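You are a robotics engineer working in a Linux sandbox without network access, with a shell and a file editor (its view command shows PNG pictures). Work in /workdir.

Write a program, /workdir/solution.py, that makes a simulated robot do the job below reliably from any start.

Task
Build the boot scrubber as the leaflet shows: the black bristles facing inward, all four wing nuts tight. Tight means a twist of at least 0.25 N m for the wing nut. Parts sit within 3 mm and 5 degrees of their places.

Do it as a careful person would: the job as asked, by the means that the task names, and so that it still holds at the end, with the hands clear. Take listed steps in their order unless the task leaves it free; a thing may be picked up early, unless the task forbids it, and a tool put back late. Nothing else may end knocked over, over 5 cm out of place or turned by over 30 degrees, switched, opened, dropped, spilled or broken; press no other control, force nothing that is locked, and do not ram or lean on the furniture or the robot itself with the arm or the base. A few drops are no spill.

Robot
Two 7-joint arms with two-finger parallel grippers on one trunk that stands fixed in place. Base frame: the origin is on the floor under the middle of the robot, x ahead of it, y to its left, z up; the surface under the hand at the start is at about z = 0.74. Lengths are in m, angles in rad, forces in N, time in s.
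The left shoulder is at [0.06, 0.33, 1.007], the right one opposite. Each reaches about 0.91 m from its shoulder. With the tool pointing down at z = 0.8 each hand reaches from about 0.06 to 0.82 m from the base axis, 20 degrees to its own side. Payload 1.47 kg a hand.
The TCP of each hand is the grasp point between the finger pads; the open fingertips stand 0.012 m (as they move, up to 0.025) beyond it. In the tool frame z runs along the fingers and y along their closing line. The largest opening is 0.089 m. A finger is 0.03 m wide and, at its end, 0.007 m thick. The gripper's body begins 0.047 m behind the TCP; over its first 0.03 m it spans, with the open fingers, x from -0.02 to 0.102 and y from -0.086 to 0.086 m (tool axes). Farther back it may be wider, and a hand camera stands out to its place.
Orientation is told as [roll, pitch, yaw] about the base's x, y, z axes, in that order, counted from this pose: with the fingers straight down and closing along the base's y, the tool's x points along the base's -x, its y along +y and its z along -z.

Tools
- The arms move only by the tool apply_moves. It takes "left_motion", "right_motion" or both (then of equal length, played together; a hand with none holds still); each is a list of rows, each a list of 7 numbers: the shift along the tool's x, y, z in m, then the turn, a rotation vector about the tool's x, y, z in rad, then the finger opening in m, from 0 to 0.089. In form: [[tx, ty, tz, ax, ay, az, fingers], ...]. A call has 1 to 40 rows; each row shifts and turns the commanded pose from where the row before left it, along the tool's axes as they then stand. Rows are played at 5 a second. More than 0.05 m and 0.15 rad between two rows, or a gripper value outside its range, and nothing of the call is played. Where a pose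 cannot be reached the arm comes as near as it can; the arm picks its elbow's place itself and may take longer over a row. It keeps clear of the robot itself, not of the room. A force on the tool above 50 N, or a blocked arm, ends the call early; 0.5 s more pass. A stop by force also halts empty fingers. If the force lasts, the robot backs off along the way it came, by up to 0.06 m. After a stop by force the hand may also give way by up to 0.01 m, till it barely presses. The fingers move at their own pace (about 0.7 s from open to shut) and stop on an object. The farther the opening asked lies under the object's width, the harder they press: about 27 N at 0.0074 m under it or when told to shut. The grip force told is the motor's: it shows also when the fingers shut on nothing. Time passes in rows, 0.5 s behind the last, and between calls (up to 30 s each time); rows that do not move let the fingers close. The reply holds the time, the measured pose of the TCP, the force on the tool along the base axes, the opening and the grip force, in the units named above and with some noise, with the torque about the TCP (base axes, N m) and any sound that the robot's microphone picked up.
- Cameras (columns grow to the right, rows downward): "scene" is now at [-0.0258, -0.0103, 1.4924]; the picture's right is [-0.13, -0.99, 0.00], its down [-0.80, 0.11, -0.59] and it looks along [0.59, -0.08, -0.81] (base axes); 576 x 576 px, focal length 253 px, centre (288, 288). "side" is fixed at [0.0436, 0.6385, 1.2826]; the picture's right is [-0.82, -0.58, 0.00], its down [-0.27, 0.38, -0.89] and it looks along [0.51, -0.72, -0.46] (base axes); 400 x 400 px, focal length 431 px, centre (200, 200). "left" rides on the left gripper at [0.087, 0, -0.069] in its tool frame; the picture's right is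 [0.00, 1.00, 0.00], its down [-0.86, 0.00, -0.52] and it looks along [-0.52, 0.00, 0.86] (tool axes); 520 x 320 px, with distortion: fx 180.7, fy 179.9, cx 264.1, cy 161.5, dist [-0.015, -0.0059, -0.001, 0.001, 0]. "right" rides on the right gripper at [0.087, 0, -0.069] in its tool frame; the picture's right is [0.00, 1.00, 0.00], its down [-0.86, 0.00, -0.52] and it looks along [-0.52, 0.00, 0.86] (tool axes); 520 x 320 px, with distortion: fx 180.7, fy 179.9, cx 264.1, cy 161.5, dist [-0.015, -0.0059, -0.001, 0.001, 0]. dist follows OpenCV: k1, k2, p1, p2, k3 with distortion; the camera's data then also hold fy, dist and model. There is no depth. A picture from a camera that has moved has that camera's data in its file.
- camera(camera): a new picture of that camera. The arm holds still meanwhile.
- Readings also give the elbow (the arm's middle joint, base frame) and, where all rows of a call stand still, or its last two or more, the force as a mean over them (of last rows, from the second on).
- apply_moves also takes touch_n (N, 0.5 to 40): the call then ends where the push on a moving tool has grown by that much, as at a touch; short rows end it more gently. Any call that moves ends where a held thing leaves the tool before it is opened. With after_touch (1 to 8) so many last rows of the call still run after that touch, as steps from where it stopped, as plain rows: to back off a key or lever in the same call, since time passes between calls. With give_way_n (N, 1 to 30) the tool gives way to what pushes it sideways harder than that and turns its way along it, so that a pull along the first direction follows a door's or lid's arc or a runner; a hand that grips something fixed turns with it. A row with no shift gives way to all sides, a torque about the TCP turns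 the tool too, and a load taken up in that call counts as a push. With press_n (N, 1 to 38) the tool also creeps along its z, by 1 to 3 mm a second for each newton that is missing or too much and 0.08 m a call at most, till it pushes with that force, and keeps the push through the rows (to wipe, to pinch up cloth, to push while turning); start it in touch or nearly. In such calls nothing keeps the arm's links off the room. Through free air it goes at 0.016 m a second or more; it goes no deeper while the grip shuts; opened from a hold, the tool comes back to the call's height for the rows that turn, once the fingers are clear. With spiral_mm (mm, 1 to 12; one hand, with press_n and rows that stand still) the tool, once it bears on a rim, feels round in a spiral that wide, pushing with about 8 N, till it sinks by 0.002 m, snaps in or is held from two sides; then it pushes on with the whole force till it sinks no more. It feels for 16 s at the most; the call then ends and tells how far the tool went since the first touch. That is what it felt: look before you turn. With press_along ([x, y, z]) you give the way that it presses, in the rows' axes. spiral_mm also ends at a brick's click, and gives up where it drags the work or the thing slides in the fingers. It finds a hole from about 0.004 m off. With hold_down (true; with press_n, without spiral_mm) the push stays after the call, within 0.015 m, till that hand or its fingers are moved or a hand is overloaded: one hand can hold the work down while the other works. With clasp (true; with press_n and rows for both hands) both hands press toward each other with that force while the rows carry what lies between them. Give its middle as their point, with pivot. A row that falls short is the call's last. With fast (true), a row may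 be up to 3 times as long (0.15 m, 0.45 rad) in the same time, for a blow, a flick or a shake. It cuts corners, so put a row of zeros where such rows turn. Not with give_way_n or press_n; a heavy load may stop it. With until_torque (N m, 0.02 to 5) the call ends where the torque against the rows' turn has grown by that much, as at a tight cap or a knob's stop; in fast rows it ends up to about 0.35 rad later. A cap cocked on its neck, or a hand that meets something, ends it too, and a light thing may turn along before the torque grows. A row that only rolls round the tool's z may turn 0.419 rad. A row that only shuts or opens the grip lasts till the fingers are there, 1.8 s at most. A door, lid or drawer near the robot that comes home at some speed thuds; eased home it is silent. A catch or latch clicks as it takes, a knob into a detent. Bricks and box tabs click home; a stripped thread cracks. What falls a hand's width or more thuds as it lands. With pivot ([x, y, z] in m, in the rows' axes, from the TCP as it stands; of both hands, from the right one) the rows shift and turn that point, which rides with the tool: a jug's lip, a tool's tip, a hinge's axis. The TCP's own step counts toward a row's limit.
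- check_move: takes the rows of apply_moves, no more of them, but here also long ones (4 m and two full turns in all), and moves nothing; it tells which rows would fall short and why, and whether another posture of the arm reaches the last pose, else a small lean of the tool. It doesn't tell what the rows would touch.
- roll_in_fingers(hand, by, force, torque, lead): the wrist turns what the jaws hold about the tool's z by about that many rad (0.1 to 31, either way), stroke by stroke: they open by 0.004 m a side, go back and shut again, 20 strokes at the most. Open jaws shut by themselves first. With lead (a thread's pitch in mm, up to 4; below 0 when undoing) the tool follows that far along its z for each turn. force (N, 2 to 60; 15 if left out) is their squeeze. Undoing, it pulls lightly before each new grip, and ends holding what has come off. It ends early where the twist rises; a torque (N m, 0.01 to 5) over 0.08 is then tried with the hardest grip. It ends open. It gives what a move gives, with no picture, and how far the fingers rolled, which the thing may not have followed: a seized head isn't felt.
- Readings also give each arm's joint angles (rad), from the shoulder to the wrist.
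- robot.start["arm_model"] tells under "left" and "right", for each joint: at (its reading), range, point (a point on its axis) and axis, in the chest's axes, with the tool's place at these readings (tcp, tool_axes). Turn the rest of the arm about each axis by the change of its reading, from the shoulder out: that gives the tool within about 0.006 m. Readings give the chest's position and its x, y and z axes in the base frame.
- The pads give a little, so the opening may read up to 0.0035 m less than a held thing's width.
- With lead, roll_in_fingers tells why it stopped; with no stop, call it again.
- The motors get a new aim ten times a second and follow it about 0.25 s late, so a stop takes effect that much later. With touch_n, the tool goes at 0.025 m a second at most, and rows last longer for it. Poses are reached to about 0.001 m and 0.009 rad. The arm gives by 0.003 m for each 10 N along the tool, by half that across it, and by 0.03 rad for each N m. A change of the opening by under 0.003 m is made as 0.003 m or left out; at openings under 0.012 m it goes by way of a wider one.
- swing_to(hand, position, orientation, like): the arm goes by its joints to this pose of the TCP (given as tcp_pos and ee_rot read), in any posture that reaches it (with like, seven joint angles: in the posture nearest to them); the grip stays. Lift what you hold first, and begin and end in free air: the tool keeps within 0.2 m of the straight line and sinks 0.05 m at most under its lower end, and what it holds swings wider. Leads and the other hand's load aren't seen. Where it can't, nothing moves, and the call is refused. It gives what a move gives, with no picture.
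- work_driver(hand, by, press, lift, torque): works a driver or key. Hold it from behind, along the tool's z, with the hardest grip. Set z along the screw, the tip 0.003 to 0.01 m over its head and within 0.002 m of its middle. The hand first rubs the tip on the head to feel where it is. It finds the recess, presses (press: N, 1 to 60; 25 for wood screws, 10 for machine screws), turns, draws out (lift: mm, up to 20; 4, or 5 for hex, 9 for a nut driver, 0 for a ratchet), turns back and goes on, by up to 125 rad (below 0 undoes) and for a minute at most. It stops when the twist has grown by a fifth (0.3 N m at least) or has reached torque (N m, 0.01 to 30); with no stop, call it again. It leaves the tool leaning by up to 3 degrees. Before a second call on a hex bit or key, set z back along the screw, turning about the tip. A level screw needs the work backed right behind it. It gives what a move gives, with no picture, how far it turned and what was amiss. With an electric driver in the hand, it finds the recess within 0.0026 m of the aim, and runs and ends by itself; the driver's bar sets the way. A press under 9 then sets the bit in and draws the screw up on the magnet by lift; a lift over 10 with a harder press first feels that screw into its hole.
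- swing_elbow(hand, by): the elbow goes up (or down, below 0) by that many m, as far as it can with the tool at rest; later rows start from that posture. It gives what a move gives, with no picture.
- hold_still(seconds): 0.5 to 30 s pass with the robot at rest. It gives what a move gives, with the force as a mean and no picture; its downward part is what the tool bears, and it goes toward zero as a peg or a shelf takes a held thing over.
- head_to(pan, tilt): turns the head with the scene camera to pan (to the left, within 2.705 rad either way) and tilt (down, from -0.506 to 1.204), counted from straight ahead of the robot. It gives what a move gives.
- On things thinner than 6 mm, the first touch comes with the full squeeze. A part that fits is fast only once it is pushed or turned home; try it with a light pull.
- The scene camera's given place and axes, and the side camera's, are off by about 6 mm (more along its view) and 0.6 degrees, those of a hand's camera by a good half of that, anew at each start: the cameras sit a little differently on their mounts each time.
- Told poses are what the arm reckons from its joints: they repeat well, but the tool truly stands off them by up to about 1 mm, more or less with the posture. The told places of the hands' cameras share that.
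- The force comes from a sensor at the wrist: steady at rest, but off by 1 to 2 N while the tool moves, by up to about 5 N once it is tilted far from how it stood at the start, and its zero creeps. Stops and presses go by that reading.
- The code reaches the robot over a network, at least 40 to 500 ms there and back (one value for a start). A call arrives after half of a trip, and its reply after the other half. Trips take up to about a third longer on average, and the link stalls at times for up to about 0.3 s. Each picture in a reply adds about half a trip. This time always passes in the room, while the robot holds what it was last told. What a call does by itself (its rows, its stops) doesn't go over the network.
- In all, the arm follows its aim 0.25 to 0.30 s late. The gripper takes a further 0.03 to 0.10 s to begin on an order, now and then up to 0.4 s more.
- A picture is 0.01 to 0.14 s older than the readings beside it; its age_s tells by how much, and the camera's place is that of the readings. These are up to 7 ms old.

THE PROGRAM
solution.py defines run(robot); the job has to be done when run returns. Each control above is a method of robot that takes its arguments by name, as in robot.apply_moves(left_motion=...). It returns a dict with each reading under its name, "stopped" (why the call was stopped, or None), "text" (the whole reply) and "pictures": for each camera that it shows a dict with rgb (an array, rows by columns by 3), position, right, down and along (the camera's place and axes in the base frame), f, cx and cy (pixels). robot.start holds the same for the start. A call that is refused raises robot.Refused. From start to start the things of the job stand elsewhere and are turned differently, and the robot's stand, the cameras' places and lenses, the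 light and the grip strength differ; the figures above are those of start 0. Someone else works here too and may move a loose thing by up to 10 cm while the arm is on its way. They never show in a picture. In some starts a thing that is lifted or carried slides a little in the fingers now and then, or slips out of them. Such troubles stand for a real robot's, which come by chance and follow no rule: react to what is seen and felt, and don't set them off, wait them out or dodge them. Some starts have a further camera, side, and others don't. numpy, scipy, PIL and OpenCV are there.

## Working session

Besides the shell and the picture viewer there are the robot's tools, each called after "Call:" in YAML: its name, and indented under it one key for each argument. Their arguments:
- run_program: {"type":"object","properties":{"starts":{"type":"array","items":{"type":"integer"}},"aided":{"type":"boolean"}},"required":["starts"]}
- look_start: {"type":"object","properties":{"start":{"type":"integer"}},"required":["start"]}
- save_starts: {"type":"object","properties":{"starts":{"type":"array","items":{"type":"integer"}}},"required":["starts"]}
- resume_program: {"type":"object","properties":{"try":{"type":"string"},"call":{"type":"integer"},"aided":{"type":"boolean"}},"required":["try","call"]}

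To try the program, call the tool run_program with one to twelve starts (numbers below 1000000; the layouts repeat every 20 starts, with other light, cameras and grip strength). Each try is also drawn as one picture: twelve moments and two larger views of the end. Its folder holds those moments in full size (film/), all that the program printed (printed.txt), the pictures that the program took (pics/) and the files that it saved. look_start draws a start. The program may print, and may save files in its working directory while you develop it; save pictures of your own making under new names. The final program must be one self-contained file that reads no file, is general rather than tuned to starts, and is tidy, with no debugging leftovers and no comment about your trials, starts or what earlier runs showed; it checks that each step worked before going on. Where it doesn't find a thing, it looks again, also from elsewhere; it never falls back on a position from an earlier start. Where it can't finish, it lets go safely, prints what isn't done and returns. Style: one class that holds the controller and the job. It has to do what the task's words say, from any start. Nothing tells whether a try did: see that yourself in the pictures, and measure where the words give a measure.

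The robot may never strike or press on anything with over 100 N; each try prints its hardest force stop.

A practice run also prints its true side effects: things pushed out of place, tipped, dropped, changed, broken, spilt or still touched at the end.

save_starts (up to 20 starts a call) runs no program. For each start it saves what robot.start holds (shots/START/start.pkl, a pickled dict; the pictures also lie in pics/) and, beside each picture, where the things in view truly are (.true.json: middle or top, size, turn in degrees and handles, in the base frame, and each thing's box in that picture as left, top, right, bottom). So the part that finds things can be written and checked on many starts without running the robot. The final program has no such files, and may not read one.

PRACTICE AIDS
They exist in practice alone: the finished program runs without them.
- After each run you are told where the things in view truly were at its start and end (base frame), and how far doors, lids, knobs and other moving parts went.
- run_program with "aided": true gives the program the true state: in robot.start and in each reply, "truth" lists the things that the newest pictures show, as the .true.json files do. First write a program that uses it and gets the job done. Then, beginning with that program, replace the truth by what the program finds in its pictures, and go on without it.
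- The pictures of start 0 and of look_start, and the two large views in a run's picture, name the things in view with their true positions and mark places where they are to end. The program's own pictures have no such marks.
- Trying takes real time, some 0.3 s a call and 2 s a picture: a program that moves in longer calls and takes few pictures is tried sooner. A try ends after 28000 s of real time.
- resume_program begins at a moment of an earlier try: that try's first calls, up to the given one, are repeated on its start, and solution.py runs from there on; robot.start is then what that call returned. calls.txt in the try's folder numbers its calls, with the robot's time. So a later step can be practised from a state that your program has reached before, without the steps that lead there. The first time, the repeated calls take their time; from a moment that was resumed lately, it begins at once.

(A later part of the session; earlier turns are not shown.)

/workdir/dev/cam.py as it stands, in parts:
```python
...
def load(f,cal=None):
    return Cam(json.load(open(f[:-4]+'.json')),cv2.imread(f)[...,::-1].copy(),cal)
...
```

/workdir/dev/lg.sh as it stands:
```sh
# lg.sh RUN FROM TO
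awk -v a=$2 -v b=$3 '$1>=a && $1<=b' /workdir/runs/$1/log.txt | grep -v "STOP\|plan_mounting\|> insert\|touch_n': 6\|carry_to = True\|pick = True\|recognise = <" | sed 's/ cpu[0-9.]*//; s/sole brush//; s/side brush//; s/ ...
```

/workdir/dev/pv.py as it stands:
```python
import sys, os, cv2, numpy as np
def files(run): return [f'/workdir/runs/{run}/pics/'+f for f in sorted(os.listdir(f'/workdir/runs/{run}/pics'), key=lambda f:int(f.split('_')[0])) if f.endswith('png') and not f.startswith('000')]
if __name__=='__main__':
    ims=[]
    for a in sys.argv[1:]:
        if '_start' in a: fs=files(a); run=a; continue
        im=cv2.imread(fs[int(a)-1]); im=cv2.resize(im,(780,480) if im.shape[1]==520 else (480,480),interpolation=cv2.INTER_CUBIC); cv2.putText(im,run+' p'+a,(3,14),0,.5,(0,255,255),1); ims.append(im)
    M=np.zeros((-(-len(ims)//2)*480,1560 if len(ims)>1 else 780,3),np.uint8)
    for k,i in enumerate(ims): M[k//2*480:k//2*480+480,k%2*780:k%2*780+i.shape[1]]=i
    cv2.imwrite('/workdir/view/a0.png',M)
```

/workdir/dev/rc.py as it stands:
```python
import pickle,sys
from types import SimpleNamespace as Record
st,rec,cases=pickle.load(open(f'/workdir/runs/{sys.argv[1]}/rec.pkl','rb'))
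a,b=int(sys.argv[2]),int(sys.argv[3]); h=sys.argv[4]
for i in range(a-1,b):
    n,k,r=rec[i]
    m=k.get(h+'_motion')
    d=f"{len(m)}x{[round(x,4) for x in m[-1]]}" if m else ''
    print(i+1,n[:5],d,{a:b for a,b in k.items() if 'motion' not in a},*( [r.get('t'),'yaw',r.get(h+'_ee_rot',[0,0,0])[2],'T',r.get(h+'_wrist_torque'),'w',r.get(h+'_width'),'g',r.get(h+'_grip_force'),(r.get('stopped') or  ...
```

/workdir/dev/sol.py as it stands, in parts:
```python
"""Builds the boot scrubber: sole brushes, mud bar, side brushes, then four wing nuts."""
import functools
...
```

```bash
cd /workdir; for s in 17 2 7; do echo == $s; grep -v "STOP\|CURVE\|TRUTH\|until_torque\|twist_felt\|touch_n': 6\|> insert\|> pick\|seat_of = None\|track_frame = True" runs/012_start$s/log.txt | tail -n 36 | sed 's/ cpu[0-9.]*//; s/wing nut//; s/0\.\([0-9]\{4\}\)/.\1/g; s/  */ /g' | cut -c1-170; done
```

```text
== 17
 274 p 54 495 carry_to = True <.3945 .0141 .8808 y-95.1 t0.3> hold<-.0001 .0006 -.0277 y90.0 t0.0>
 275 p 55 495 measure_hold = True <.3947 .0143 .8818 y-95.1 t0.3> hold<-.0002 .0004 -.0267 y90.0 t0.0> ERR[ 0.7 -0.7 0.3] tt1 sup [0.68, 0.68, 0.32, 0.33, 0.68, 0.71, 0.6
 276 p 55 499 play 7 {'touch_n': 5} z.8808 w.0408 F [-0.5, 0.6, 0.0] T [-0.08, -0.07, 0.0] tw4.03
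 277 p 56 499 measure_hold = True <.3949 .0148 .8537 y-95.0 t0.3> hold<-.0003 .0005 -.0271 y90.0 t0.1> ERR[ 0.9 -1.2 0.2] tt1 sup [0.69, 0.7, 0.43, 0.3, 0.69, 0.76, 0.73,
 281 p 56 507 play 13 {'touch_n': 4} z.8669 w.0408 F [-0.5, 0.8, 0.7] T [-0.11, -0.08, 0.01] tw4.03
 281 p 56 507 lower = -.0004 
 281 p 56 507 insert = True <.3951 .0143 .8398 y-95.0 t0.2> hold<-.0003 .0005 -.0271 y90.0 t0.1>
 287 p 58 515 recognise = <.3459 -.1065 .7410 y178.4 t0.0> sup [0.76, 0.77, 0.85, 0.43, 0.85, 0.85] 6
 287 p 58 515 inspect = True <.3459 -.1065 .7410 y178.4 t0.0> ERR[ 0.9 -0.5 0.4] tt0
 290 p 58 515 plan_mounting = plan(right c1.9 seat2 ax0 off0 w0.041 op0.055 gc1.4 <.3459 -.1065 .7746 y-91.6 t180.0> tw5.4 -> <.3943 .0156 .8740 y-64.9 t179.9> tw5.1) <.3
 292 p 59 525 track = True <.3447 -.1071 .7409 y177.5 t0.0> ERR[-0.3 -1.1 0.3] tt0 sup [0.84] 1
 303 p 60 538 measure_hold = True <.3437 -.1071 .7608 y177.5 t0.3> hold<.0000 .0007 -.0336 y90.0 t0.0> ERR[-0.3 -1.1 1.3] tt0 sup [0.8, 0.79, 0.31, 0.28, 0.79] 5
 303 p 60 538 pick = True <.3437 -.1071 .7608 y177.5 t0.3> hold<.0000 .0007 -.0336 y90.0 t0.0>
 304 p 60 542 carry_to = True <.3949 .0156 .8809 y-155.0 t0.3> hold<.0000 .0007 -.0336 y90.0 t0.0>
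 305 p 61 542 measure_hold = True <.3947 .0155 .8806 y-155.0 t0.3> hold<.0001 .0009 -.0339 y90.0 t0.1> ERR[-0.3 -1.5 0.1] tt0 sup [0.79, 0.78, 0.36, 0.26, 0.79] 5
 306 p 61 544 play 7 {'touch_n': 5} z.8904 w.0411 F [0.0, 0.6, 0.7] T [-0.08, -0.02, 0.01] tw5.07
 307 p 62 544 measure_hold = True <.3947 .0136 .8562 y-154.8 t0.4> hold<.0000 .0009 -.0342 y90.0 t0.1> ERR[-0.3 -1.3 0.7] tt1 sup [0.81, 0.81, 0.43, 0.48, 0.8] 5
 311 p 62 551 play 15 {'touch_n': 4} z.8735 w.0408 F [0.2, 0.0, 15.9] T [-0.11, -0.02, 0.04] tw5.07
 311 p 62 551 lower = -.0009 
 311 p 62 551 insert = True <.3935 .0175 .8393 y-154.4 t0.5> hold<.0000 .0009 -.0342 y90.0 t0.1>
 317 p 64 561 recognise = <.3949 .0173 .8515 y26.4 t4.8> sup [0.45, 0.4, 0.54, 0.6, 0.42] 5
 317 p 64 561 inspect = True <.3949 .0173 .8515 y26.4 t4.8> ERR[-0.2 2.1 -4.1] tt5
 318 p 64 561 CHECK left hand would fall short: row 3, 4, 5 (row 3: the arm would meet the other arm; short by 0.114 m and 0.087 rad; no clear posture reaches the last po
 319 p 64 561 plan_mounting = plan(right c0.3 seat2 ax0 off0 w0.041 op0.055 gc0.0 <.3951 .0187 .8785 y116.4 t178.3> tw1.9 -> <.3946 .0139 .8673 y115.2 t175.6> tw1.9) <.39
 321 p 65 567 track = False <.3949 .0173 .8515 y26.4 t4.8> ERR[-0.2 2.1 -4.1] tt5 sup [0.44] 1
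 321 p 65 567 pick = False <.3949 .0173 .8515 y26.4 t4.8>
 325 p 67 572 recognise = <.3892 -.0385 .7519 y-119.2 t0.0> sup [0.49, 0.42, 0.67, 0.46, 0.83, 0.77] 6
 325 p 67 572 inspect = True <.3892 -.0385 .7519 y-119.2 t0.0> ERR[ -4.8 -53.5 -87.6] tt0
 326 p 67 572 plan_mounting = plan(right c8.2 seat2 ax0 off0 w0.041 op0.048 gc2.4 <.3942 -.0473 .7875 y-29.2 t155.0> tw4.2 -> <.3996 .0112 .8708 y-34.9 t157.1> tw4.4) <.3
 328 p 68 579 track = False <.3892 -.0385 .7519 y-119.2 t0.0> ERR[ -4.8 -53.5 -87.6] tt0 sup [0.29] 1
 328 p 68 579 pick = False <.3892 -.0385 .7519 y-119.2 t0.0>
 332 p 70 587 recognise = <.4012 .0087 .7628 y-123.7 t104.1> sup [0.18, 0.34, 0.41, 0.31, 0.41, 0.56, 0.62, 0.46] 8
 332 p 70 587 inspect = True <.4012 .0087 .7628 y-123.7 t104.1> ERR[ -1.8 -1.6 -89.8] tt0
 332 p 70 587 plan_mounting = None <.4012 .0087 .7628 y-123.7 t104.1>
 332 p 70 587 plan_relay = None <.4012 .0087 .7628 y-123.7 t104.1>
 333 p 70 593 END [('side brush', 1), ('side brush', 0), ('', 3)]
== 2
 805 p171 1505 play 7 {'touch_n': 5} z.8824 w.0408 F [-0.7, 1.8, 2.4] T [-0.13, -0.02, 0.01] tw0.68
 806 p172 1505 measure_hold = True <.5436 -.0385 .8554 y81.8 t0.5> hold<-.0001 .0002 -.0270 y90.0 t0.1> ERR[-0.4 0.4 -0.1] tt1 sup [0.78, 0.44, 0.39, 0.44, 0.78] 5
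 810 p172 1512 play 13 {'touch_n': 4} z.8642 w.0376 F [0.3, 0.8, -0.5] T [-0.11, 0.02, 0.01] tw0.69
 810 p172 1512 lower = -.0026 
 810 p172 1512 insert = True <.5443 -.0408 .8372 y81.6 t0.4> hold<-.0001 .0002 -.0270 y90.0 t0.1>
 816 p174 1521 recognise = <.5481 -.0362 .8372 y-31.4 t18.7> sup [0.46, 0.43, 0.56, 0.5, 0.49] 5
 816 p174 1521 inspect = True <.5481 -.0362 .8372 y-31.4 t18.7> ERR[ 2.2 0.1 -2.9] tt0
 817 p174 1521 plan_mounting = plan(right c0.7 seat2 ax0 off0 w0.041 op0.055 gc0.0 <.5452 -.0400 .8621 y58.6 t178.9> tw2.7 -> <.5460 -.0360 .8649 y51.6 t161.4> tw2.8) <.5
 819 p175 1525 track = True <.5455 -.0368 .8361 y-32.7 t18.6> ERR[-0.3 -0.6 -3.9] tt0 sup [0.51] 1
 830 p176 1539 measure_hold = True <.5457 -.0371 .8597 y-32.8 t1.4> hold<-.0055 -.0003 -.0211 y89.8 t1.1> ERR[1.6 1.7 0.2] tt0 sup [0.45, 0.42, 0.39, 0.31, 0.52, 0.5, 0.4
 830 p176 1539 pick = True <.5457 -.0371 .8597 y-32.8 t1.4> hold<-.0055 -.0003 -.0211 y89.8 t1.1>
 831 p176 1543 carry_to = True <.5437 -.0383 .8810 y-38.2 t0.4> hold<-.0055 -.0003 -.0211 y89.8 t1.1>
 832 p177 1543 measure_hold = True <.5440 -.0385 .8806 y-38.2 t0.4> hold<-.0055 .0000 -.0215 y89.8 t1.1> ERR[1.9 1.5 0.1] tt1 sup [0.82, 0.82, 0.28, 0.28, 0.81] 5
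 833 p177 1547 play 7 {'touch_n': 5} z.8754 w.0408 F [0.1, 1.0, -0.2] T [-0.15, -0.01, 0.01] tw2.78
 834 p178 1547 measure_hold = True <.5437 -.0376 .8544 y-38.8 t0.3> hold<-.0055 -.0006 -.0209 y89.8 t1.1> ERR[1.8 1.4 0.8] tt1 sup [0.74, 0.67, 0.38, 0.42, 0.74, 0.74, 0.
 838 p178 1555 play 14 {'touch_n': 4} z.8619 w.0408 F [0.3, 1.7, 0.1] T [-0.08, 0.03, 0.04] tw2.78
 838 p178 1555 lower = .0010 
 838 p178 1555 insert = True <.5444 -.0372 .8409 y-38.5 t0.2> hold<-.0055 -.0006 -.0209 y89.8 t1.1>
 844 p180 1564 recognise = <.5444 -.0389 .8384 y-43.3 t0.2> sup [0.83, 0.82, 0.69, 0.85, 0.83, 0.83] 6
 844 p180 1564 inspect = True <.5444 -.0389 .8384 y-43.3 t0.2> ERR[ 0.4 0.1 -1.1] tt0
 844 p180 1564 seat_of = 2 <.5444 -.0389 .8384 y-43.3 t0.2>
 844 p180 1564 mount = [<.5444 -.0389 .8384 y-43.3 t0.2> right] 
 844 p180 1564 > tighten right <.5444 -.0389 .8384 y-43.3 t0.2>
 846 p180 1569 play 7 {'touch_n': 5} z.8625 w.0516 F [0.2, 0.9, -0.3] T [-0.13, 0.03, 0.01] tw4.44
 972 p193 1754 tighten = .6000 <.5448 -.0399 .8320 y-62.9 t0.4>
 976 p195 1760 recognise = <.5446 -.0386 .8313 y-60.9 t0.4> sup [0.8, 0.78, 0.4, 0.53, 0.8, 0.79] 6
 976 p195 1760 inspect = True <.5446 -.0386 .8313 y-60.9 t0.4> ERR[ 0.5 0.4 -1.2] tt0
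 976 p195 1760 > mount 
 979 p196 1769 spot = None [<.6172 -.0460 .7622 y-74.9 t170.8>]
 979 p196 1769 plan_mounting = None <.6292 .0155 .7522 y-43.4 t74.8>
 979 p196 1769 plan_mounting = None <.6172 -.0460 .7622 y-74.9 t170.8>
 983 p198 1783 recognise = <.6326 .0193 .7494 y-31.1 t95.1> sup [0.45, 0.4, 0.75, 0.75, 0.73] 5
 983 p198 1783 inspect = True <.6326 .0193 .7494 y-31.1 t95.1> ERR[ 0.1 0.4 -0.5] tt90
 983 p198 1783 plan_mounting = None <.6326 .0193 .7494 y-31.1 t95.1>
 983 p198 1783 plan_relay = None <.6326 .0193 .7494 y-31.1 t95.1>
 984 p198 1790 END [('sole brush', 1), ('sole brush', 0), ('side brush', 0), ('side brush', 1), ('mud bar', 0), ('', 1), ('wing nut', 0), ('wing nut', 2)]
== 7
 558 p110 898 play 27 {'touch_n': 15} z.8750 w.0408 F [0.0, 0.6, -0.7] T [-0.07, 0.0, 0.0] tw2.99
 559 p110 900 play 11 {'touch_n': 4} z.8705 w.0408 F [0.8, 1.3, 0.3] T [-0.12, 0.0, 0.01] tw2.99
 560 p110 906 play 27 {'touch_n': 15} z.8702 w.0408 F [3.7, 4.0, 1.8] T [-0.09, -0.06, 0.0] tw2.98
 561 p110 907 play 6 {'touch_n': 4} z.8702 w.0408 F [0.6, 1.8, 0.7] T [-0.11, -0.01, 0.01] tw2.98
 561 p110 907 lower = .0035 
 561 p110 907 insert = True <.6478 -.0761 .8438 y122.4 t0.1> hold<.0000 .0002 -.0264 y-90.0 t0.1>
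 567 p112 916 recognise = <.6470 -.0761 .8403 y122.9 t0.1> sup [0.82, 0.81, 0.51, 0.62, 0.81, 0.82] 6
 567 p112 916 inspect = True <.6470 -.0761 .8403 y122.9 t0.1> ERR[ 0. -0.1 0.8] tt0
 567 p112 916 seat_of = 1 <.6470 -.0761 .8403 y122.9 t0.1>
 567 p112 916 mount = [<.6470 -.0761 .8403 y122.9 t0.1> right] 
 567 p112 916 > tighten right <.6470 -.0761 .8403 y122.9 t0.1>
 569 p112 920 play 7 {'touch_n': 5} z.8624 w.0516 F [-0.1, 0.7, 0.0] T [-0.08, -0.01, 0.01] tw4.55
 702 p125 1090 tighten = .8600 <.6471 -.0768 .8315 y-85.9 t0.0>
 706 p127 1096 recognise = <.6469 -.0765 .8317 y-85.2 t0.1> sup [0.69, 0.71, 0.39, 0.54, 0.71, 0.7, 0.7] 7
 706 p127 1096 inspect = True <.6469 -.0765 .8317 y-85.2 t0.1> ERR[-0.1 -0.5 -0.8] tt0
 706 p127 1096 > mount 
 709 p128 1103 spot = None [<.7479 -.0803 .7425 y-118.5 t29.1>]
 709 p128 1103 plan_mounting = None <.3916 -.2058 .7483 y-169.3 t85.5>
 709 p128 1103 plan_mounting = None <.4907 -.1454 .7650 y44.9 t170.6>
 709 p128 1103 plan_mounting = plan(right c2.9 seat2 ax0 off0 w0.041 op0.055 gc0.0 <.7421 -.0900 .7628 y-28.5 t150.9> tw3.9 -> <.5092 .1281 .8631 y2.3 t178.3> tw3.9) <.74
 713 p130 1118 recognise = None sup [0.16] 1
 717 p132 1126 recognise = None sup [0.08, 0.4, 0.32, 0.24, 0.28, 0.22, 0.31] 7
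 717 p132 1126 inspect = False <.7479 -.0803 .7425 y-118.5 t29.1> ERR[ 98.2 -8.6 -91.4] tt0
 717 p132 1126 plan_mounting = None <.3916 -.2058 .7483 y-169.3 t85.5>
 717 p132 1126 plan_mounting = None <.4907 -.1454 .7650 y44.9 t170.6>
 721 p134 1137 recognise = <.3904 -.2052 .7487 y-172.6 t91.5> sup [0.72, 0.38, 0.71, 0.71, 0.72] 5
 721 p134 1137 inspect = True <.3904 -.2052 .7487 y-172.6 t91.5> ERR[ 0. 0.2 -0.6] tt90
 721 p134 1137 plan_mounting = None <.3904 -.2052 .7487 y-172.6 t91.5>
 723 p134 1137 plan_relay = plan(right c5.4 seatNone ax0 off0 w0.041 op0.048 gc0.6 <.3922 -.1899 .7665 y97.4 t168.2> tw1.8 -> <.5500 -.2141 .7664 y90.0 t118.5> tw1.4) <.3
 725 p135 1142 track = True <.3903 -.2059 .7489 y-174.0 t92.1> ERR[ 0.1 -0.5 -0.4] tt90 sup [0.69] 1
 731 p135 1150 pick = False <.3903 -.2059 .7489 y-174.0 t92.1>
 735 p137 1155 recognise = <.3904 -.2068 .7491 y-171.2 t99.6> sup [0.71, 0.44, 0.7, 0.7, 0.67] 5
 735 p137 1155 inspect = True <.3904 -.2068 .7491 y-171.2 t99.6> ERR[-0.5 -1.6 -1.6] tt90
 735 p137 1155 plan_mounting = None <.3904 -.2068 .7491 y-171.2 t99.6>
 735 p137 1155 plan_relay = None <.3904 -.2068 .7491 y-171.2 t99.6>
 736 p137 1160 END [('sole brush', 1), ('sole brush', 0), ('side brush', 0), ('side brush', 1), ('mud bar', 0), ('', 3), ('wing nut', 1)]
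```

```bash
cd /workdir; python dev/rc.py 012_start7 724 732 right | cut -c1-200; grep -n "carry_to = False\|SOUND\|pick = False\|insert = False\|measure_hold = False" runs/012_start*/log.txt | cut -c1-200; cd dev; python pv.py 012_start7 133 134 135 136 137
```

```text
724 apply 16x[0.0, 0.0, 0.0, 0.0, 0.0, 0.0, 0.048] {} 1142.1 yaw -1.438 T [-0.12, -0.03, 0.03] w 0.0476 g 0.1 
725 camer  {'camera': 'right'} None yaw 0 T None w None g None 
726 apply 2x[0.0, 0.0, 0.0, 0.0, 0.0, 0.0, 0.048] {'touch_n': 6} 1143.5 yaw -1.466 T [-0.11, -0.03, 0.03] w 0.0476 g 0.1 
727 apply 2x[0.0, 0.0, 0.0, 0.0, 0.0, 0.0, 0.048] {} 1144.5 yaw -1.464 T [-0.12, -0.04, 0.03] w 0.0476 g 0.0 
728 apply 2x[0.0, 0.0, 0.0, 0.0, 0.0, 0.0, 0.048] {} 1145.5 yaw -1.466 T [-0.11, -0.06, 0.03] w 0.0476 g 0.1 
729 apply 2x[0.0, 0.0, 0.0, 0.0, 0.0, 0.0, 0.048] {} 1146.4 yaw -1.464 T [-0.13, -0.04, 0.03] w 0.0476 g 0.0 
730 apply 5x[0.0, 0.0, 0.0, 0.0, 0.0, 0.0, 0.048] {'touch_n': 6} 1148.2 yaw -1.464 T [-0.07, -0.09, 0.01] w 0.0476 g 0.1 stopped in row 5 (right hand): the force on the tool changed
731 apply 4x[0.0, 0.0, 0.0, 0.0, 0.0, 0.0, 0.048] {} 1149.5 yaw -1.464 T [-0.07, -0.06, 0.02] w 0.0476 g 0.1 
732 apply 7x[0.0, 0.0, 0.0, 0.0, 0.0, 0.0, 0.07] {} 1151.5 yaw -1.632 T [-0.14, -0.03, 0.0] w 0.0696 g 0.0 
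runs/012_start12/log.txt:48:  70 p 23    166   pick = False  sole brush<0.5180 0.1694 0.7401 y-148.5 t0.0> cpu0.0
runs/012_start17/log.txt:207: 321 p 65    567   pick = False  wing nut<0.3949 0.0173 0.8515 y26.4 t4.8> cpu0.0
runs/012_start17/log.txt:215: 328 p 68    579   pick = False  wing nut<0.3892 -0.0385 0.7519 y-119.2 t0.0> cpu0.1
runs/012_start2/log.txt:191: 244 p 60    511     SOUND heard: thud
runs/012_start2/log.txt:192: 244 p 60    511    carry_to = False  side brush<0.4305 -0.3813 0.7400 y-85.5 t0.3> cpu0.1
runs/012_start2/log.txt:193: 244 p 60    511   insert = False  side brush<0.4305 -0.3813 0.7400 y-85.5 t0.3> cpu0.1
runs/012_start2/log.txt:377: 516 p103    999   pick = False  wing nut<0.4900 -0.0504 0.7517 y-3.8 t0.0> cpu0.1
runs/012_start2/log.txt:389: 528 p106   1022   pick = False  wing nut<0.5186 -0.0314 0.8159 y171.6 t45.9> cpu0.1
runs/012_start2/log.txt:521: 762 p156   1421   pick = False  wing nut<0.5380 -0.0416 0.8646 y87.7 t148.2> cpu0.1
runs/012_start2/log.txt:533: 777 p163   1451   pick = False  wing nut<0.4949 -0.0611 0.7524 y-16.6 t0.0> cpu0.1
runs/012_start2/log.txt:540: 783 p165   1467    SOUND heard: thud
runs/012_start2/log.txt:542: 784 p166   1467   pick = False  wing nut<0.5236 -0.0786 0.7508 y179.9 t0.0> cpu0.1
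runs/012_start5/log.txt:20:  37 p 15    106   pick = False  sole brush<0.3749 0.2958 0.7401 y93.7 t0.0> cpu0.0
runs/012_start7/log.txt:274: 331 p 76    592   insert = False  wing nut<0.5189 -0.0825 0.8624 y2.1 t5.7> hold<0.0048 0.0003 0.0002 y90.1 t5.7> cpu7.7
runs/012_start7/log.txt:288: 352 p 79    621   pick = False  wing nut<0.4026 -0.2148 0.7411 y77.3 t0.0> cpu0.1
runs/012_start7/log.txt:298: 369 p 82    639   pick = False  wing nut<0.4028 -0.2149 0.7411 y78.0 t0.0> cpu0.1
runs/012_start7/log.txt:491: 731 p135   1150   pick = False  wing nut<0.3903 -0.2059 0.7489 y-174.0 t92.1> cpu0.1
```

View /workdir/view/a0.png

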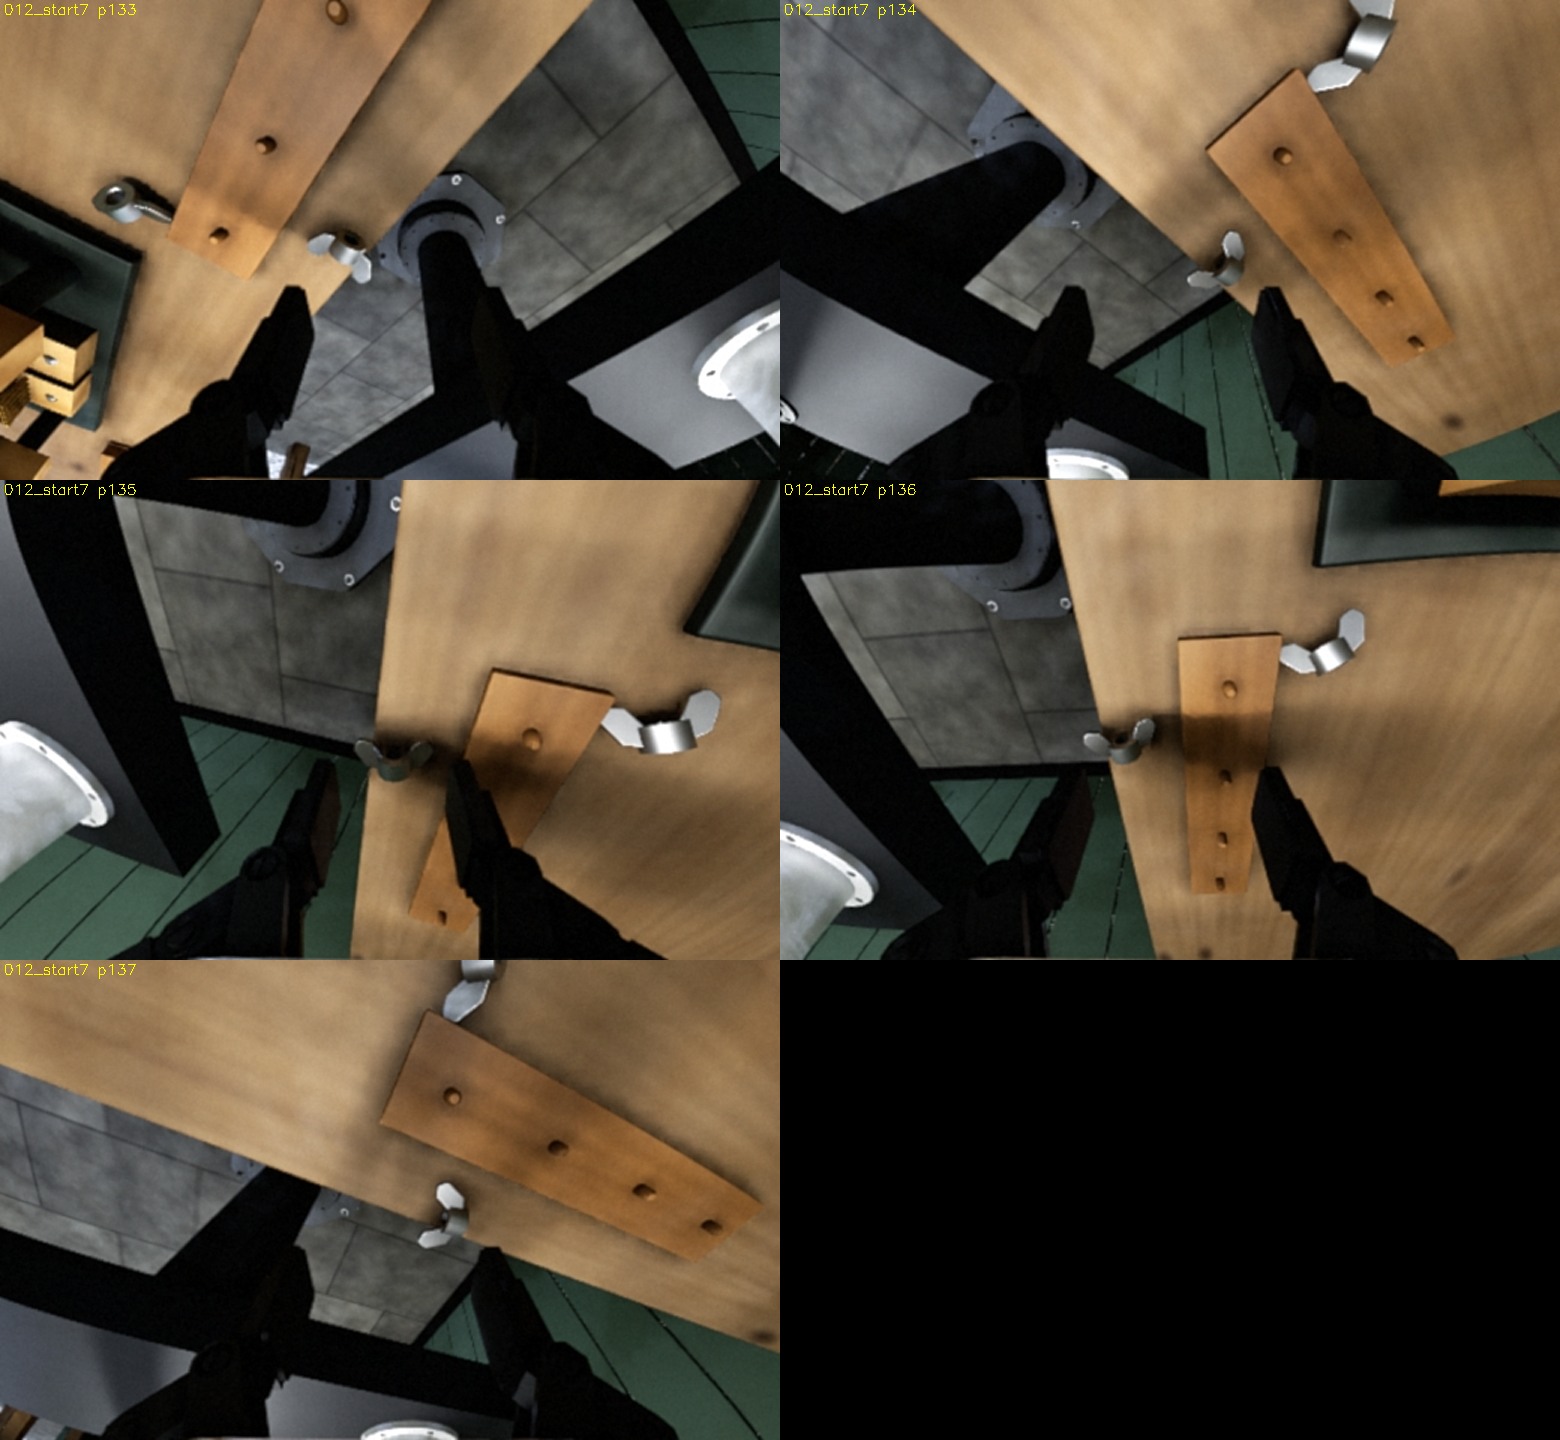

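```bash
cd /workdir; sh dev/lg.sh 012_start7 305 440 200 | grep -v "track_frame = True\|seat_of = None\|TRUTH\|until"; grep "recognise = <" runs/012_start7/log.txt | awk '$1>305 && $1<440' | cut -c1-150
```

```text
 305 p 73 546 play 27 {'t': 15} z.8722 w.0408 F [2.3, 3.3, 1.4] T [-0.08, -0.05, -0.01] tw2.01
 306 p 73 547 play 12 {'t': 4} z.8722 w.0408 F [0.2, 1.6, 0.3] T [-0.09, -0.01, -0.01] tw2.01
 306 p 73 547 lower = .0095 
 308 p 74 548 measure_hold = True <.5172 -.0839 .8639 y2.6 t0.6> hold<.0004 -.0002 -.0153 y90.1 t0.1> ERR[0.3 1.1 1.4] tt2 sup [0.5, 0.41, 0.34, 0.47, 0.62, 0.61, 0.68, 0.64] 80
 312 p 74 554 play 19 {'t': 4} z.8665 w.0404 F [-0.3, 0.6, -0.2] T [-0.09, -0.04, 0.0] tw2.03
 313 p 74 560 play 27 {'t': 15} z.8647 w.0404 F [-0.3, 0.4, -0.5] T [-0.05, -0.04, 0.0] tw2.02
 314 p 74 562 play 12 {'t': 4} z.8626 w.0404 F [-0.7, 0.3, -0.3] T [-0.11, -0.06, 0.0] tw2.02
 314 p 74 562 lower = .0072 
 316 p 75 563 measure_hold = True <.5169 -.0806 .8640 y2.7 t0.3> hold<.0004 -.0004 -.0061 y90.1 t0.2> ERR[-0. 0.4 1.5] tt2 sup [0.35, 0.35, 0.5, 0.37, 0.71, 0.4, 0.45, 0.43] 80
 320 p 75 569 play 13 {'t': 4} z.8554 w.0420 F [-1.3, 0.6, 0.8] T [-0.1, -0.06, -0.03] tw2.04
 321 p 75 575 play 27 {'t': 15} z.8553 w.0420 F [-4.0, -1.0, 4.5] T [-0.09, -0.05, -0.21] tw2.04
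 322 p 75 576 play 12 {'t': 4} z.8553 w.0420 F [-0.5, 1.0, 0.6] T [-0.08, -0.03, -0.15] tw2.04
 322 p 75 576 lower = .0091 
 324 p 76 578 measure_hold = True <.5189 -.0825 .8624 y2.1 t5.7> hold<.0048 .0003 .0002 y90.1 t5.7> ERR[-0.2 -1.5 -2.2] tt11 sup [0.39, 0.31, 0.46, 0.32, 0.43, 0.44, 0.36, 0.46] 80
 328 p 76 584 play 15 {'t': 4} z.8524 w.0436 F [-0.2, 0.8, 0.8] T [-0.09, -0.05, 0.0] tw1.99
 329 p 76 590 play 27 {'t': 15} z.8525 w.0436 F [0.2, 2.9, 3.8] T [-0.14, -0.05, -0.01] tw1.99
 330 p 76 592 play 15 {'t': 4} z.8526 w.0436 F [0.0, 1.6, 1.0] T [-0.07, -0.09, 0.0] tw1.99
 330 p 76 592 lower = .0122 
 331 p 76 592 insert = False <.5189 -.0825 .8624 y2.1 t5.7> hold<.0048 .0003 .0002 y90.1 t5.7>
 333 p 76 598 play 8 {'t': 4} z.7865 w.0436 F [-0.6, 0.6, -0.6] T [-0.08, -0.09, 0.0] tw2.29
 334 p 76 602 play 16 {'t': 4} z.7720 w.0436 F [0.0, 0.6, -0.8] T [-0.08, 0.0, 0.01] tw2.28
 336 p 76 605 set_down = None <.3950 -.2073 .7722 y-19.8 t5.6>
 340 p 78 610 inspect = True <.4025 -.2148 .7410 y77.7 t0.0> ERR[0.5 0.2 0.4] tt0
 344 p 78 610 > pick <.4025 -.2148 .7410 y77.7 t0.0> plan(right c1.7 seat3 ax0 off0 w0.041 op0.055 gc0.2 <.3996 -.2141 .7706 y-12.3 t168.5> tw3.8 -> <.5144 -.0816 .8697 y2.7 t168.5> tw3.6)
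 346 p 79 614 track = True <.4026 -.2148 .7411 y77.3 t0.0> ERR[0.6 0.2 0.5] tt0 sup [0.81] 1
 352 p 79 621 pick = False <.4026 -.2148 .7411 y77.3 t0.0>
 356 p 81 626 inspect = True <.4023 -.2145 .7409 y77.8 t0.0> ERR[0.3 0.5 0.3] tt0
 361 p 81 626 > pick <.4023 -.2145 .7409 y77.8 t0.0> plan(right c1.7 seat3 ax0 off0 w0.041 op0.055 gc0.7 <.4023 -.2145 .7716 y-12.2 t180.0> tw3.7 -> <.5173 -.0814 .8708 y2.7 t179.9> tw3.6)
 363 p 82 632 track = True <.4028 -.2149 .7411 y78.0 t0.0> ERR[0.8 0.1 0.5] tt0 sup [0.8] 1
 369 p 82 639 pick = False <.4028 -.2149 .7411 y78.0 t0.0>
 373 p 84 645 inspect = True <.4022 -.2147 .7405 y-102.6 t0.0> ERR[ 0.2 0.3 -0. ] tt0
 376 p 84 645 > pick <.4022 -.2147 .7405 y-102.6 t0.0> plan(right c1.7 seat3 ax0 off0 w0.041 op0.055 gc0.7 <.4022 -.2147 .7712 y-12.6 t180.0> tw3.7 -> <.5173 -.0814 .8708 y2.7 t179.9> tw3.6)
 378 p 85 651 track = True <.4025 -.2146 .7407 y-102.3 t0.0> ERR[0.5 0.4 0.2] tt0 sup [0.75] 1
 389 p 86 663 measure_hold = True <.4027 -.2152 .7584 y-102.2 t0.4> hold<-.0001 -.0002 -.0329 y90.0 t0.1> ERR[-0.3 0.9 -1.1] tt1 sup [0.71, 0.71, 0.34, 0.31, 0.41, 0.78, 0.78, 0.75] 80
 391 p 87 668 measure_hold = True <.5176 -.0808 .8811 y-87.7 t0.3> hold<-.0002 -.0002 -.0330 y89.9 t0.1> ERR[-0.4 0.2 -1.5] tt0 sup [0.71, 0.71, 0.34, 0.24, 0.71, 0.76, 0.75, 0.75] 80
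 392 p 87 672 play 7 {'t': 5} z.8870 w.0412 F [0.1, 0.6, -0.3] T [-0.08, 0.01, 0.0] tw3.60
 393 p 88 672 measure_hold = True <.5180 -.0819 .8544 y-87.8 t0.4> hold<-.0003 -.0002 -.0326 y89.8 t0.2> ERR[-0. 0.1 -1.1] tt1 sup [0.72, 0.73, 0.36, 0.28, 0.7, 0.76, 0.71, 0.78] 80
 397 p 88 680 play 14 {'t': 4} z.8720 w.0412 F [-0.5, 1.0, -0.1] T [-0.08, 0.0, 0.01] tw3.60
 397 p 88 680 lower = -.0007 
 397 p 88 680 insert = True <.5167 -.0811 .8394 y-87.7 t0.6> hold<-.0003 -.0002 -.0326 y89.8 t0.2>
 403 p 90 689 inspect = True <.5173 -.0816 .8401 y-90.3 t0.1> ERR[0.3 0.4 0.6] tt0
 403 p 90 689 seat_of = 3 <.5173 -.0816 .8401 y-90.3 t0.1>
 403 p 90 689 mount = [<.5173 -.0816 .8401 y-90.3 t0.1> right] 
 403 p 90 689 > tighten right <.5173 -.0816 .8401 y-90.3 t0.1>
 405 p 90 693 play 8 {'t': 5} z.8626 w.0520 F [0.0, 0.5, 0.0] T [-0.07, -0.01, 0.01] tw2.07
 340 p 78    610    recognise = <0.4025 -0.2148 0.7410 y77.7 t0.0>  cpu0.4 sup [0.34, 0.89, 0.87, 0.88, 0.89] 5
 356 p 81    626    recognise = <0.4023 -0.2145 0.7409 y77.8 t0.0>  cpu0.5 sup [0.79, 0.8, 0.79, 0.79, 0.8] 5
 373 p 84    645    recognise = <0.4022 -0.2147 0.7405 y-102.6 t0.0>  cpu0.5 sup [0.81, 0.82, 0.82, 0.6, 0.82] 5
 403 p 90    689    recognise = <0.5173 -0.0816 0.8401 y-90.3 t0.1>  cpu0.5 sup [0.82, 0.83, 0.39, 0.71, 0.82, 0.81] 6
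```

```bash
cd /workdir; sh dev/lg.sh 012_start2 488 570 170 | grep -v "track_frame = True\|seat_of = None\|TRUTH\|until"; echo ...;  sh dev/lg.sh 012_start2 725 804 170 | grep -v "track_frame = True\|seat_of = None\|TRUTH\|until"
```

```text
 497 p 98 960 measure_hold = True <.5171 -.2458 .7594 y117.7 t0.1> hold<-.0001 .0001 -.0273 y-90.0 t0.0> ERR[ 0.1 0.2 -1.1] tt0 sup [0.82, 0.81, 0.35, 0.28, 0.82] 5
 499 p 99 965 measure_hold = True <.5442 -.0386 .8797 y141.3 t0.4> hold<-.0001 .0001 -.0275 y-90.0 t0.0> ERR[ 1.1 -0.6 -1.8] tt0 sup [0.84, 0.85, 0.36, 0.27, 0.83] 5
 500 p 99 968 play 7 {'t': 5} z.8814 w.0408 F [-0.4, 0.1, -0.7] T [-0.01, -0.06, 0.01] tw2.78
 501 p100 968 measure_hold = True <.5445 -.0385 .8538 y141.8 t0.3> hold<-.0001 .0002 -.0276 y-90.0 t0.0> ERR[ 0.5 -0.4 -2.7] tt0 sup [0.83, 0.84, 0.35, 0.32, 0.83] 5
 505 p100 975 play 14 {'t': 4} z.8654 w.0408 F [0.0, 0.1, -0.4] T [-0.03, -0.02, 0.0] tw2.78
 505 p100 975 lower = -.0020 
 505 p100 975 insert = True <.5440 -.0392 .8378 y141.8 t0.5> hold<-.0001 .0002 -.0276 y-90.0 t0.0>
 511 p102 984 inspect = True <.4900 -.0504 .7517 y-3.8 t0.0> ERR[-53. -11.4 -87.8] tt0
 513 p102 984 > pick <.4900 -.0504 .7517 y-3.8 t0.0> plan(left c7.5 seat0 ax0 off0 w0.041 op0.055 gc1.8 <.4841 -.0587 .7873 y-93.8 t155.0> tw2.4 -> <.4150 -.0263 .8703 y-
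 516 p103 999 track = False <.4900 -.0504 .7517 y-3.8 t0.0> ERR[-53. -11.4 -87.8] tt0 sup [0.17] 1
 516 p103 999 pick = False <.4900 -.0504 .7517 y-3.8 t0.0>
 520 p105 1007 inspect = True <.5186 -.0314 .8159 y171.6 t45.9> ERR[-16.9 8.4 -26.8] tt0
 521 p105 1007 CHECK right hand would fall short: row 3, 4, 5 (row 3: the arm would meet the other arm; short by 0.142 m and 0.384 rad; another posture of the arm reaches
 522 p105 1007 CHECK right hand would fall short: row 2, 3, 4, 5, 6 (row 2: the arm would meet the other arm; short by 0.012 m and 0.035 rad; another posture of the arm r
 524 p105 1007 CHECK right hand would fall short: row 5, 6, 7 (row 5: the arm would meet the other arm; short by 0.047 m and 0.628 rad; no clear posture reaches the last 
 525 p105 1007 plan_relay = plan(right c7.9 seatNone ax1 off0 w0.017 op0.024 gc3.1 <.5388 -.0330 .8494 y176.0 t157.2> tw0.5 -> <.5323 -.1500 .7725 y0.0 t157.5> tw3.4) <.5
 525 p105 1007 > pick <.5186 -.0314 .8159 y171.6 t45.9> plan(right c7.9 seatNone ax1 off0 w0.017 op0.024 gc3.1 <.5388 -.0330 .8494 y176.0 t157.2> tw0.5 -> <.5323 -.1500 .
 528 p106 1022 track = False <.5186 -.0314 .8159 y171.6 t45.9> ERR[-17.9 8.4 -26.8] tt0 sup [0.38] 1
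 528 p106 1022 pick = False <.5186 -.0314 .8159 y171.6 t45.9>
 532 p108 1031 recognise = None sup [0.42, 0.48] 2
 540 p112 1050 inspect = True <.3891 -.1298 .7468 y-175.8 t0.0> ERR[ 1.1 0.2 -1.7] tt0
 541 p112 1050 > pick <.3891 -.1298 .7468 y-175.8 t0.0> plan(right c1.0 seat0 ax0 off0 w0.041 op0.055 gc0.0 <.3891 -.1298 .7745 y-85.8 t180.0> tw5.2 -> <.4159 -.0194 .867
 544 p113 1061 track = True <.3888 -.1296 .7469 y-175.7 t0.0> ERR[ 0.8 0.4 -1.6] tt0 sup [0.76] 1
 555 p114 1075 measure_hold = True <.3882 -.1304 .7679 y-175.9 t0.3> hold<.0000 .0001 -.0277 y90.0 t0.0> ERR[ 0.3 -0.4 -0.6] tt1 sup [0.69, 0.7, 0.43, 0.3, 0.69, 0.69, 0.
 557 p115 1081 measure_hold = True <.4155 -.0192 .8803 y-158.5 t0.4> hold<.0001 .0001 -.0275 y90.0 t0.0> ERR[ 0.4 -0.2 -1.2] tt0 sup [0.79, 0.46, 0.36, 0.38, 0.78] 5
 558 p115 1084 play 7 {'t': 5} z.8816 w.0408 F [0.0, 0.1, -0.7] T [-0.02, -0.01, 0.02] tw5.05
 559 p116 1084 measure_hold = True <.4156 -.0200 .8537 y-158.6 t0.2> hold<.0001 .0002 -.0279 y90.0 t0.1> ERR[ 0.7 -0. -0.9] tt1 sup [0.78, 0.78, 0.41, 0.36, 0.78] 5
 563 p116 1091 play 14 {'t': 4} z.8669 w.0408 F [-0.5, 0.7, 0.0] T [-0.01, -0.04, 0.01] tw5.05
 563 p116 1091 lower = -.0008 
 563 p116 1091 insert = True <.4156 -.0200 .8390 y-158.0 t0.2> hold<.0001 .0002 -.0279 y90.0 t0.1>
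 569 p118 1101 inspect = True <.4159 -.0194 .8383 y-158.1 t0.2> ERR[ 0.8 -0.4 -1.2] tt0
 569 p118 1101 seat_of = 0 <.4159 -.0194 .8383 y-158.1 t0.2>
 569 p118 1101 mount = [<.4159 -.0194 .8383 y-158.1 t0.2> right] 
 569 p118 1101 > tighten right <.4159 -.0194 .8383 y-158.1 t0.2>
...
 726 p140 1343 recognise = None sup [0.45, 0.41] 2
 734 p144 1358 recognise = None sup [0.43, 0.46] 2
 734 p144 1358 inspect = False <.5415 -.0501 .8448 y133.6 t160.0> ERR[ -5. -8.5 -15.1] tt0
 737 p145 1366 spot = None [<.6131 -.0385 .7669 y99.7 t160.4>]
 741 p147 1381 recognise = None sup [0.14] 1
 745 p149 1387 recognise = None sup [0.13] 1
 745 p149 1387 inspect = False <.6176 -.0455 .7506 y95.3 t90.2> ERR[ 84.1 -5.5 -99.4] tt0
 749 p151 1393 recognise = None sup [0.24] 1
 753 p153 1398 recognise = None sup [0.13, 0.0] 2
 753 p153 1398 inspect = False <.6189 -.0422 .7504 y74.7 t97.7> ERR[ 84.8 -6.4 -101. ] tt0
 757 p155 1410 inspect = True <.5380 -.0416 .8646 y87.7 t148.2> ERR[-1.2 -5.3 5.7] tt0
 759 p155 1410 plan_relay = plan(right c11.9 seatNone ax0 off0 w0.041 op0.055 gc0.2 <.5488 -.0406 .8696 y-5.4 t160.5> tw3.8 -> <.4750 -.1350 .7667 y90.0 t129.3> tw1.6) <.
 759 p155 1410 > pick <.5380 -.0416 .8646 y87.7 t148.2> plan(right c11.9 seatNone ax0 off0 w0.041 op0.055 gc0.2 <.5488 -.0406 .8696 y-5.4 t160.5> tw3.8 -> <.4750 -.1350 .
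 762 p156 1421 track = False <.5380 -.0416 .8646 y87.7 t148.2> ERR[-1.2 -5.3 5.7] tt0 sup [0.4] 1
 762 p156 1421 pick = False <.5380 -.0416 .8646 y87.7 t148.2>
 766 p158 1429 recognise = None sup [0.5] 1
 774 p162 1442 inspect = True <.4949 -.0611 .7524 y-16.6 t0.0> ERR[-49.1 -22.1 -87.1] tt0
 775 p162 1442 > pick <.4949 -.0611 .7524 y-16.6 t0.0> plan(right c3.9 seat2 ax0 off0 w0.041 op0.055 gc0.4 <.4930 -.0674 .7829 y73.4 t157.1> tw2.3 -> <.5439 -.0457 .8703 
 777 p163 1451 track = False <.4949 -.0611 .7524 y-16.6 t0.0> ERR[-49.1 -22.1 -87.1] tt0 sup [0.0] 1
 777 p163 1451 pick = False <.4949 -.0611 .7524 y-16.6 t0.0>
 781 p165 1458 inspect = True <.5236 -.0786 .7508 y179.9 t0.0> ERR[-20.4 -39.6 -88.7] tt0
 782 p165 1458 > pick <.5236 -.0786 .7508 y179.9 t0.0> plan(right c1.7 seat2 ax0 off0 w0.041 op0.055 gc0.2 <.5236 -.0816 .7804 y-90.1 t168.5> tw5.1 -> <.5445 -.0417 .8694
 783 p165 1467 SOUND heard: thud
 784 p166 1467 track = False <.5236 -.0786 .7508 y179.9 t0.0> ERR[21.6 57.4 10.3] tt0 sup [0.37] 1
 784 p166 1467 pick = False <.5236 -.0786 .7508 y179.9 t0.0>
 788 p168 1475 inspect = True <.5030 -.1360 .7393 y79.6 t0.0> ERR[ 1. -0. -1.2] tt0
 789 p168 1475 > pick <.5030 -.1360 .7393 y79.6 t0.0> plan(right c0.3 seat2 ax0 off0 w0.041 op0.055 gc0.0 <.5030 -.1360 .7670 y169.6 t180.0> tw0.6 -> <.5448 -.0395 .8675 
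 791 p169 1484 track = True <.5022 -.1365 .7394 y80.6 t0.0> ERR[ 0.2 -0.5 -1.1] tt0 sup [0.84] 1
 802 p170 1498 measure_hold = True <.5019 -.1364 .7603 y80.7 t0.0> hold<.0000 .0000 -.0266 y90.0 t0.0> ERR[-0.1 -0.4 -0.2] tt1 sup [0.79, 0.79, 0.35, 0.27, 0.79] 5
 804 p171 1502 measure_hold = True <.5448 -.0393 .8802 y81.3 t0.4> hold<-.0000 .0002 -.0273 y90.0 t0.0> ERR[-0.2 -0.4 -0.4] tt1 sup [0.8, 0.79, 0.43, 0.38, 0.43] 5
```

```bash
cd /workdir; cat > dev/tt.py <<'E'
import pickle,sys,numpy as np
st,rec,cases=pickle.load(open(f'/workdir/runs/{sys.argv[1]}/rec.pkl','rb'))
name=sys.argv[2]; seen=[]
for i,(n,k,r) in enumerate([(0,0,st)]+rec):
    if isinstance(r,dict):
        for o in r.get('truth') or []:
            if name in o['name']:
                key=np.r_[o['centre'],o['tilt']/3000]
                if not any(np.abs(key-q).max()<0.0075 for q in seen): seen.append(key); print(i,o['centre'],o['yaw'],o['tilt'])
E
python dev/tt.py 012_start7 nut; sh dev/lg.sh 012_start7 270 305 220 | grep -v "track_frame = True\|seat_of = None\|TRUTH\|until"; python dev/rc.py 012_start7 346 352 right | cut -c1-200
```

```text
0 [0.578, -0.422, 0.751] -97.0 0
0 [0.395, -0.203, 0.751] 160.0 0
0 [0.532, -0.3, 0.751] -160.0 0
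0 [0.44, -0.147, 0.759] 8.0 0
221 [0.532, -0.299, 0.771] -160.0 1
223 [0.517, -0.081, 0.891] -147.0 2
225 [0.517, -0.083, 0.865] -147.0 0
230 [0.517, -0.082, 0.85] -147.0 0
249 [0.441, -0.147, 0.779] 8.0 0
279 [0.395, -0.203, 0.771] 160.0 0
283 [0.517, -0.082, 0.883] -177.0 0
291 [0.518, -0.083, 0.873] 4.0 9
304 [0.519, -0.092, 0.88] -177.0 33
312 [0.513, -0.161, 0.754] 67.0 27
313 [0.495, -0.147, 0.748] 29.0 124
332 [0.393, -0.206, 0.808] -144.0 5
332 [0.394, -0.204, 0.823] -21.0 12
333 [0.394, -0.206, 0.786] -144.0 6
335 [0.402, -0.215, 0.751] -102.0 0
335 [0.389, -0.202, 0.76] -29.0 12
336 [0.392, -0.178, 0.748] 16.0 124
351 [0.391, -0.185, 0.749] 14.0 90
387 [0.39, -0.195, 0.749] 8.0 90
388 [0.403, -0.216, 0.77] -104.0 1
548 [0.577, -0.422, 0.77] -97.0 0
550 [0.647, -0.078, 0.888] -57.0 1
552 [0.645, -0.077, 0.863] -57.0 1
559 [0.646, -0.077, 0.852] -57.0 6
651 [0.647, -0.076, 0.844] -33.0 0
 280 p 69 501 measure_hold = True <.3951 -.2024 .7621 y-20.8 t0.2> hold<.0001 .0002 -.0328 y90.0 t0.0> ERR[0.1 0.6 1.5] tt0 sup [0.82, 0.81, 0.35, 0.26, 0.82] 5
 282 p 70 505 measure_hold = True <.5170 -.0813 .8817 y2.0 t0.3> hold<.0000 .0003 -.0326 y90.0 t0.1> ERR[-0. 0.7 1.2] tt0 sup [0.78, 0.42, 0.33, 0.42, 0.8] 5
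 283 p 70 507 play 7 {'t': 5} z.9067 w.0412 F [-0.3, 0.4, 0.1] T [-0.05, 0.0, 0.0] tw2.04
 284 p 71 507 measure_hold = True <.5168 -.0811 .8739 y2.0 t0.4> hold<.0000 .0002 -.0328 y90.0 t0.1> ERR[-0.2 1. 1.4] tt0 sup [0.77, 0.77, 0.62, 0.63, 0.78] 5
 288 p 71 512 play 12 {'t': 4} z.8818 w.0408 F [-0.2, 0.8, 0.3] T [0.0, -0.03, 0.0] tw2.02
 289 p 71 518 play 27 {'t': 15} z.8818 w.0408 F [0.0, 0.8, 2.6] T [-0.05, 0.02, -0.01] tw2.02
 290 p 71 519 play 12 {'t': 4} z.8818 w.0408 F [-0.1, 1.2, 0.5] T [-0.05, -0.07, -0.01] tw2.02
 290 p 71 519 lower = .0090 
 292 p 72 520 measure_hold = True <.5186 -.0835 .8620 y2.7 t0.3> hold<.0001 -.0003 -.0268 y90.0 t0.1> ERR[ 0.6 -0.4 -0.6] tt9 sup [0.38, 0.4, 0.38, 0.3, 0.52, 0.36, 0.5, 0.42] 80
 296 p 72 526 play 18 {'t': 4} z.8798 w.0408 F [1.0, 1.4, -0.8] T [-0.02, -0.02, 0.0] tw2.03
 297 p 72 532 play 27 {'t': 15} z.8795 w.0408 F [2.6, 2.5, 2.1] T [-0.09, -0.05, -0.01] tw2.02
 298 p 72 533 play 16 {'t': 4} z.8795 w.0408 F [0.3, 1.6, 0.6] T [-0.08, -0.06, -0.01] tw2.02
 298 p 72 533 lower = .0126 
 300 p 73 534 measure_hold = True <.5163 -.0813 .8641 y3.0 t0.2> hold<.0003 -.0002 -.0226 y90.1 t0.1> ERR[0.3 0.7 0.6] tt3 sup [0.61, 0.35, 0.31, 0.37, 0.6, 0.73, 0.72, 0.73] 80
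 304 p 73 540 play 19 {'t': 4} z.8723 w.0408 F [0.6, 2.6, 0.1] T [-0.03, -0.05, -0.02] tw2.02
 305 p 73 546 play 27 {'t': 15} z.8722 w.0408 F [2.3, 3.3, 1.4] T [-0.08, -0.05, -0.01] tw2.01
346 camer  {'camera': 'right'} None yaw 0 T None w None g None 
347 apply 2x[0.0, 0.0, 0.0, 0.0, 0.0, 0.0, 0.055] {'touch_n': 6} 615.3 yaw 2.922 T [-0.09, -0.06, -0.02] w 0.0552 g 0.0 
348 apply 2x[0.0, 0.0, 0.0, 0.0, 0.0, 0.0, 0.055] {} 616.3 yaw 2.922 T [-0.09, -0.05, -0.02] w 0.0552 g 0.0 
349 apply 2x[0.0, 0.0, 0.0, 0.0, 0.0, 0.0, 0.055] {} 617.3 yaw 2.922 T [-0.11, -0.05, -0.02] w 0.0552 g 0.2 
350 apply 2x[0.0, 0.0, 0.0, 0.0, 0.0, 0.0, 0.055] {} 618.3 yaw 2.918 T [-0.07, -0.08, -0.01] w 0.0552 g 0.0 
351 apply 5x[0.0, 0.0, 0.0, 0.0, 0.0, 0.0, 0.055] {'touch_n': 6} 619.6 yaw 2.917 T [-0.04, -0.02, -0.02] w 0.0552 g 0.1 stopped in row 3 (right hand): the force on the tool changed
352 apply 3x[0.0, 0.0, 0.0, 0.0, 0.0, 0.0, 0.055] {} 620.8 yaw 2.918 T [-0.08, -0.05, -0.02] w 0.0552 g 0.1 
```

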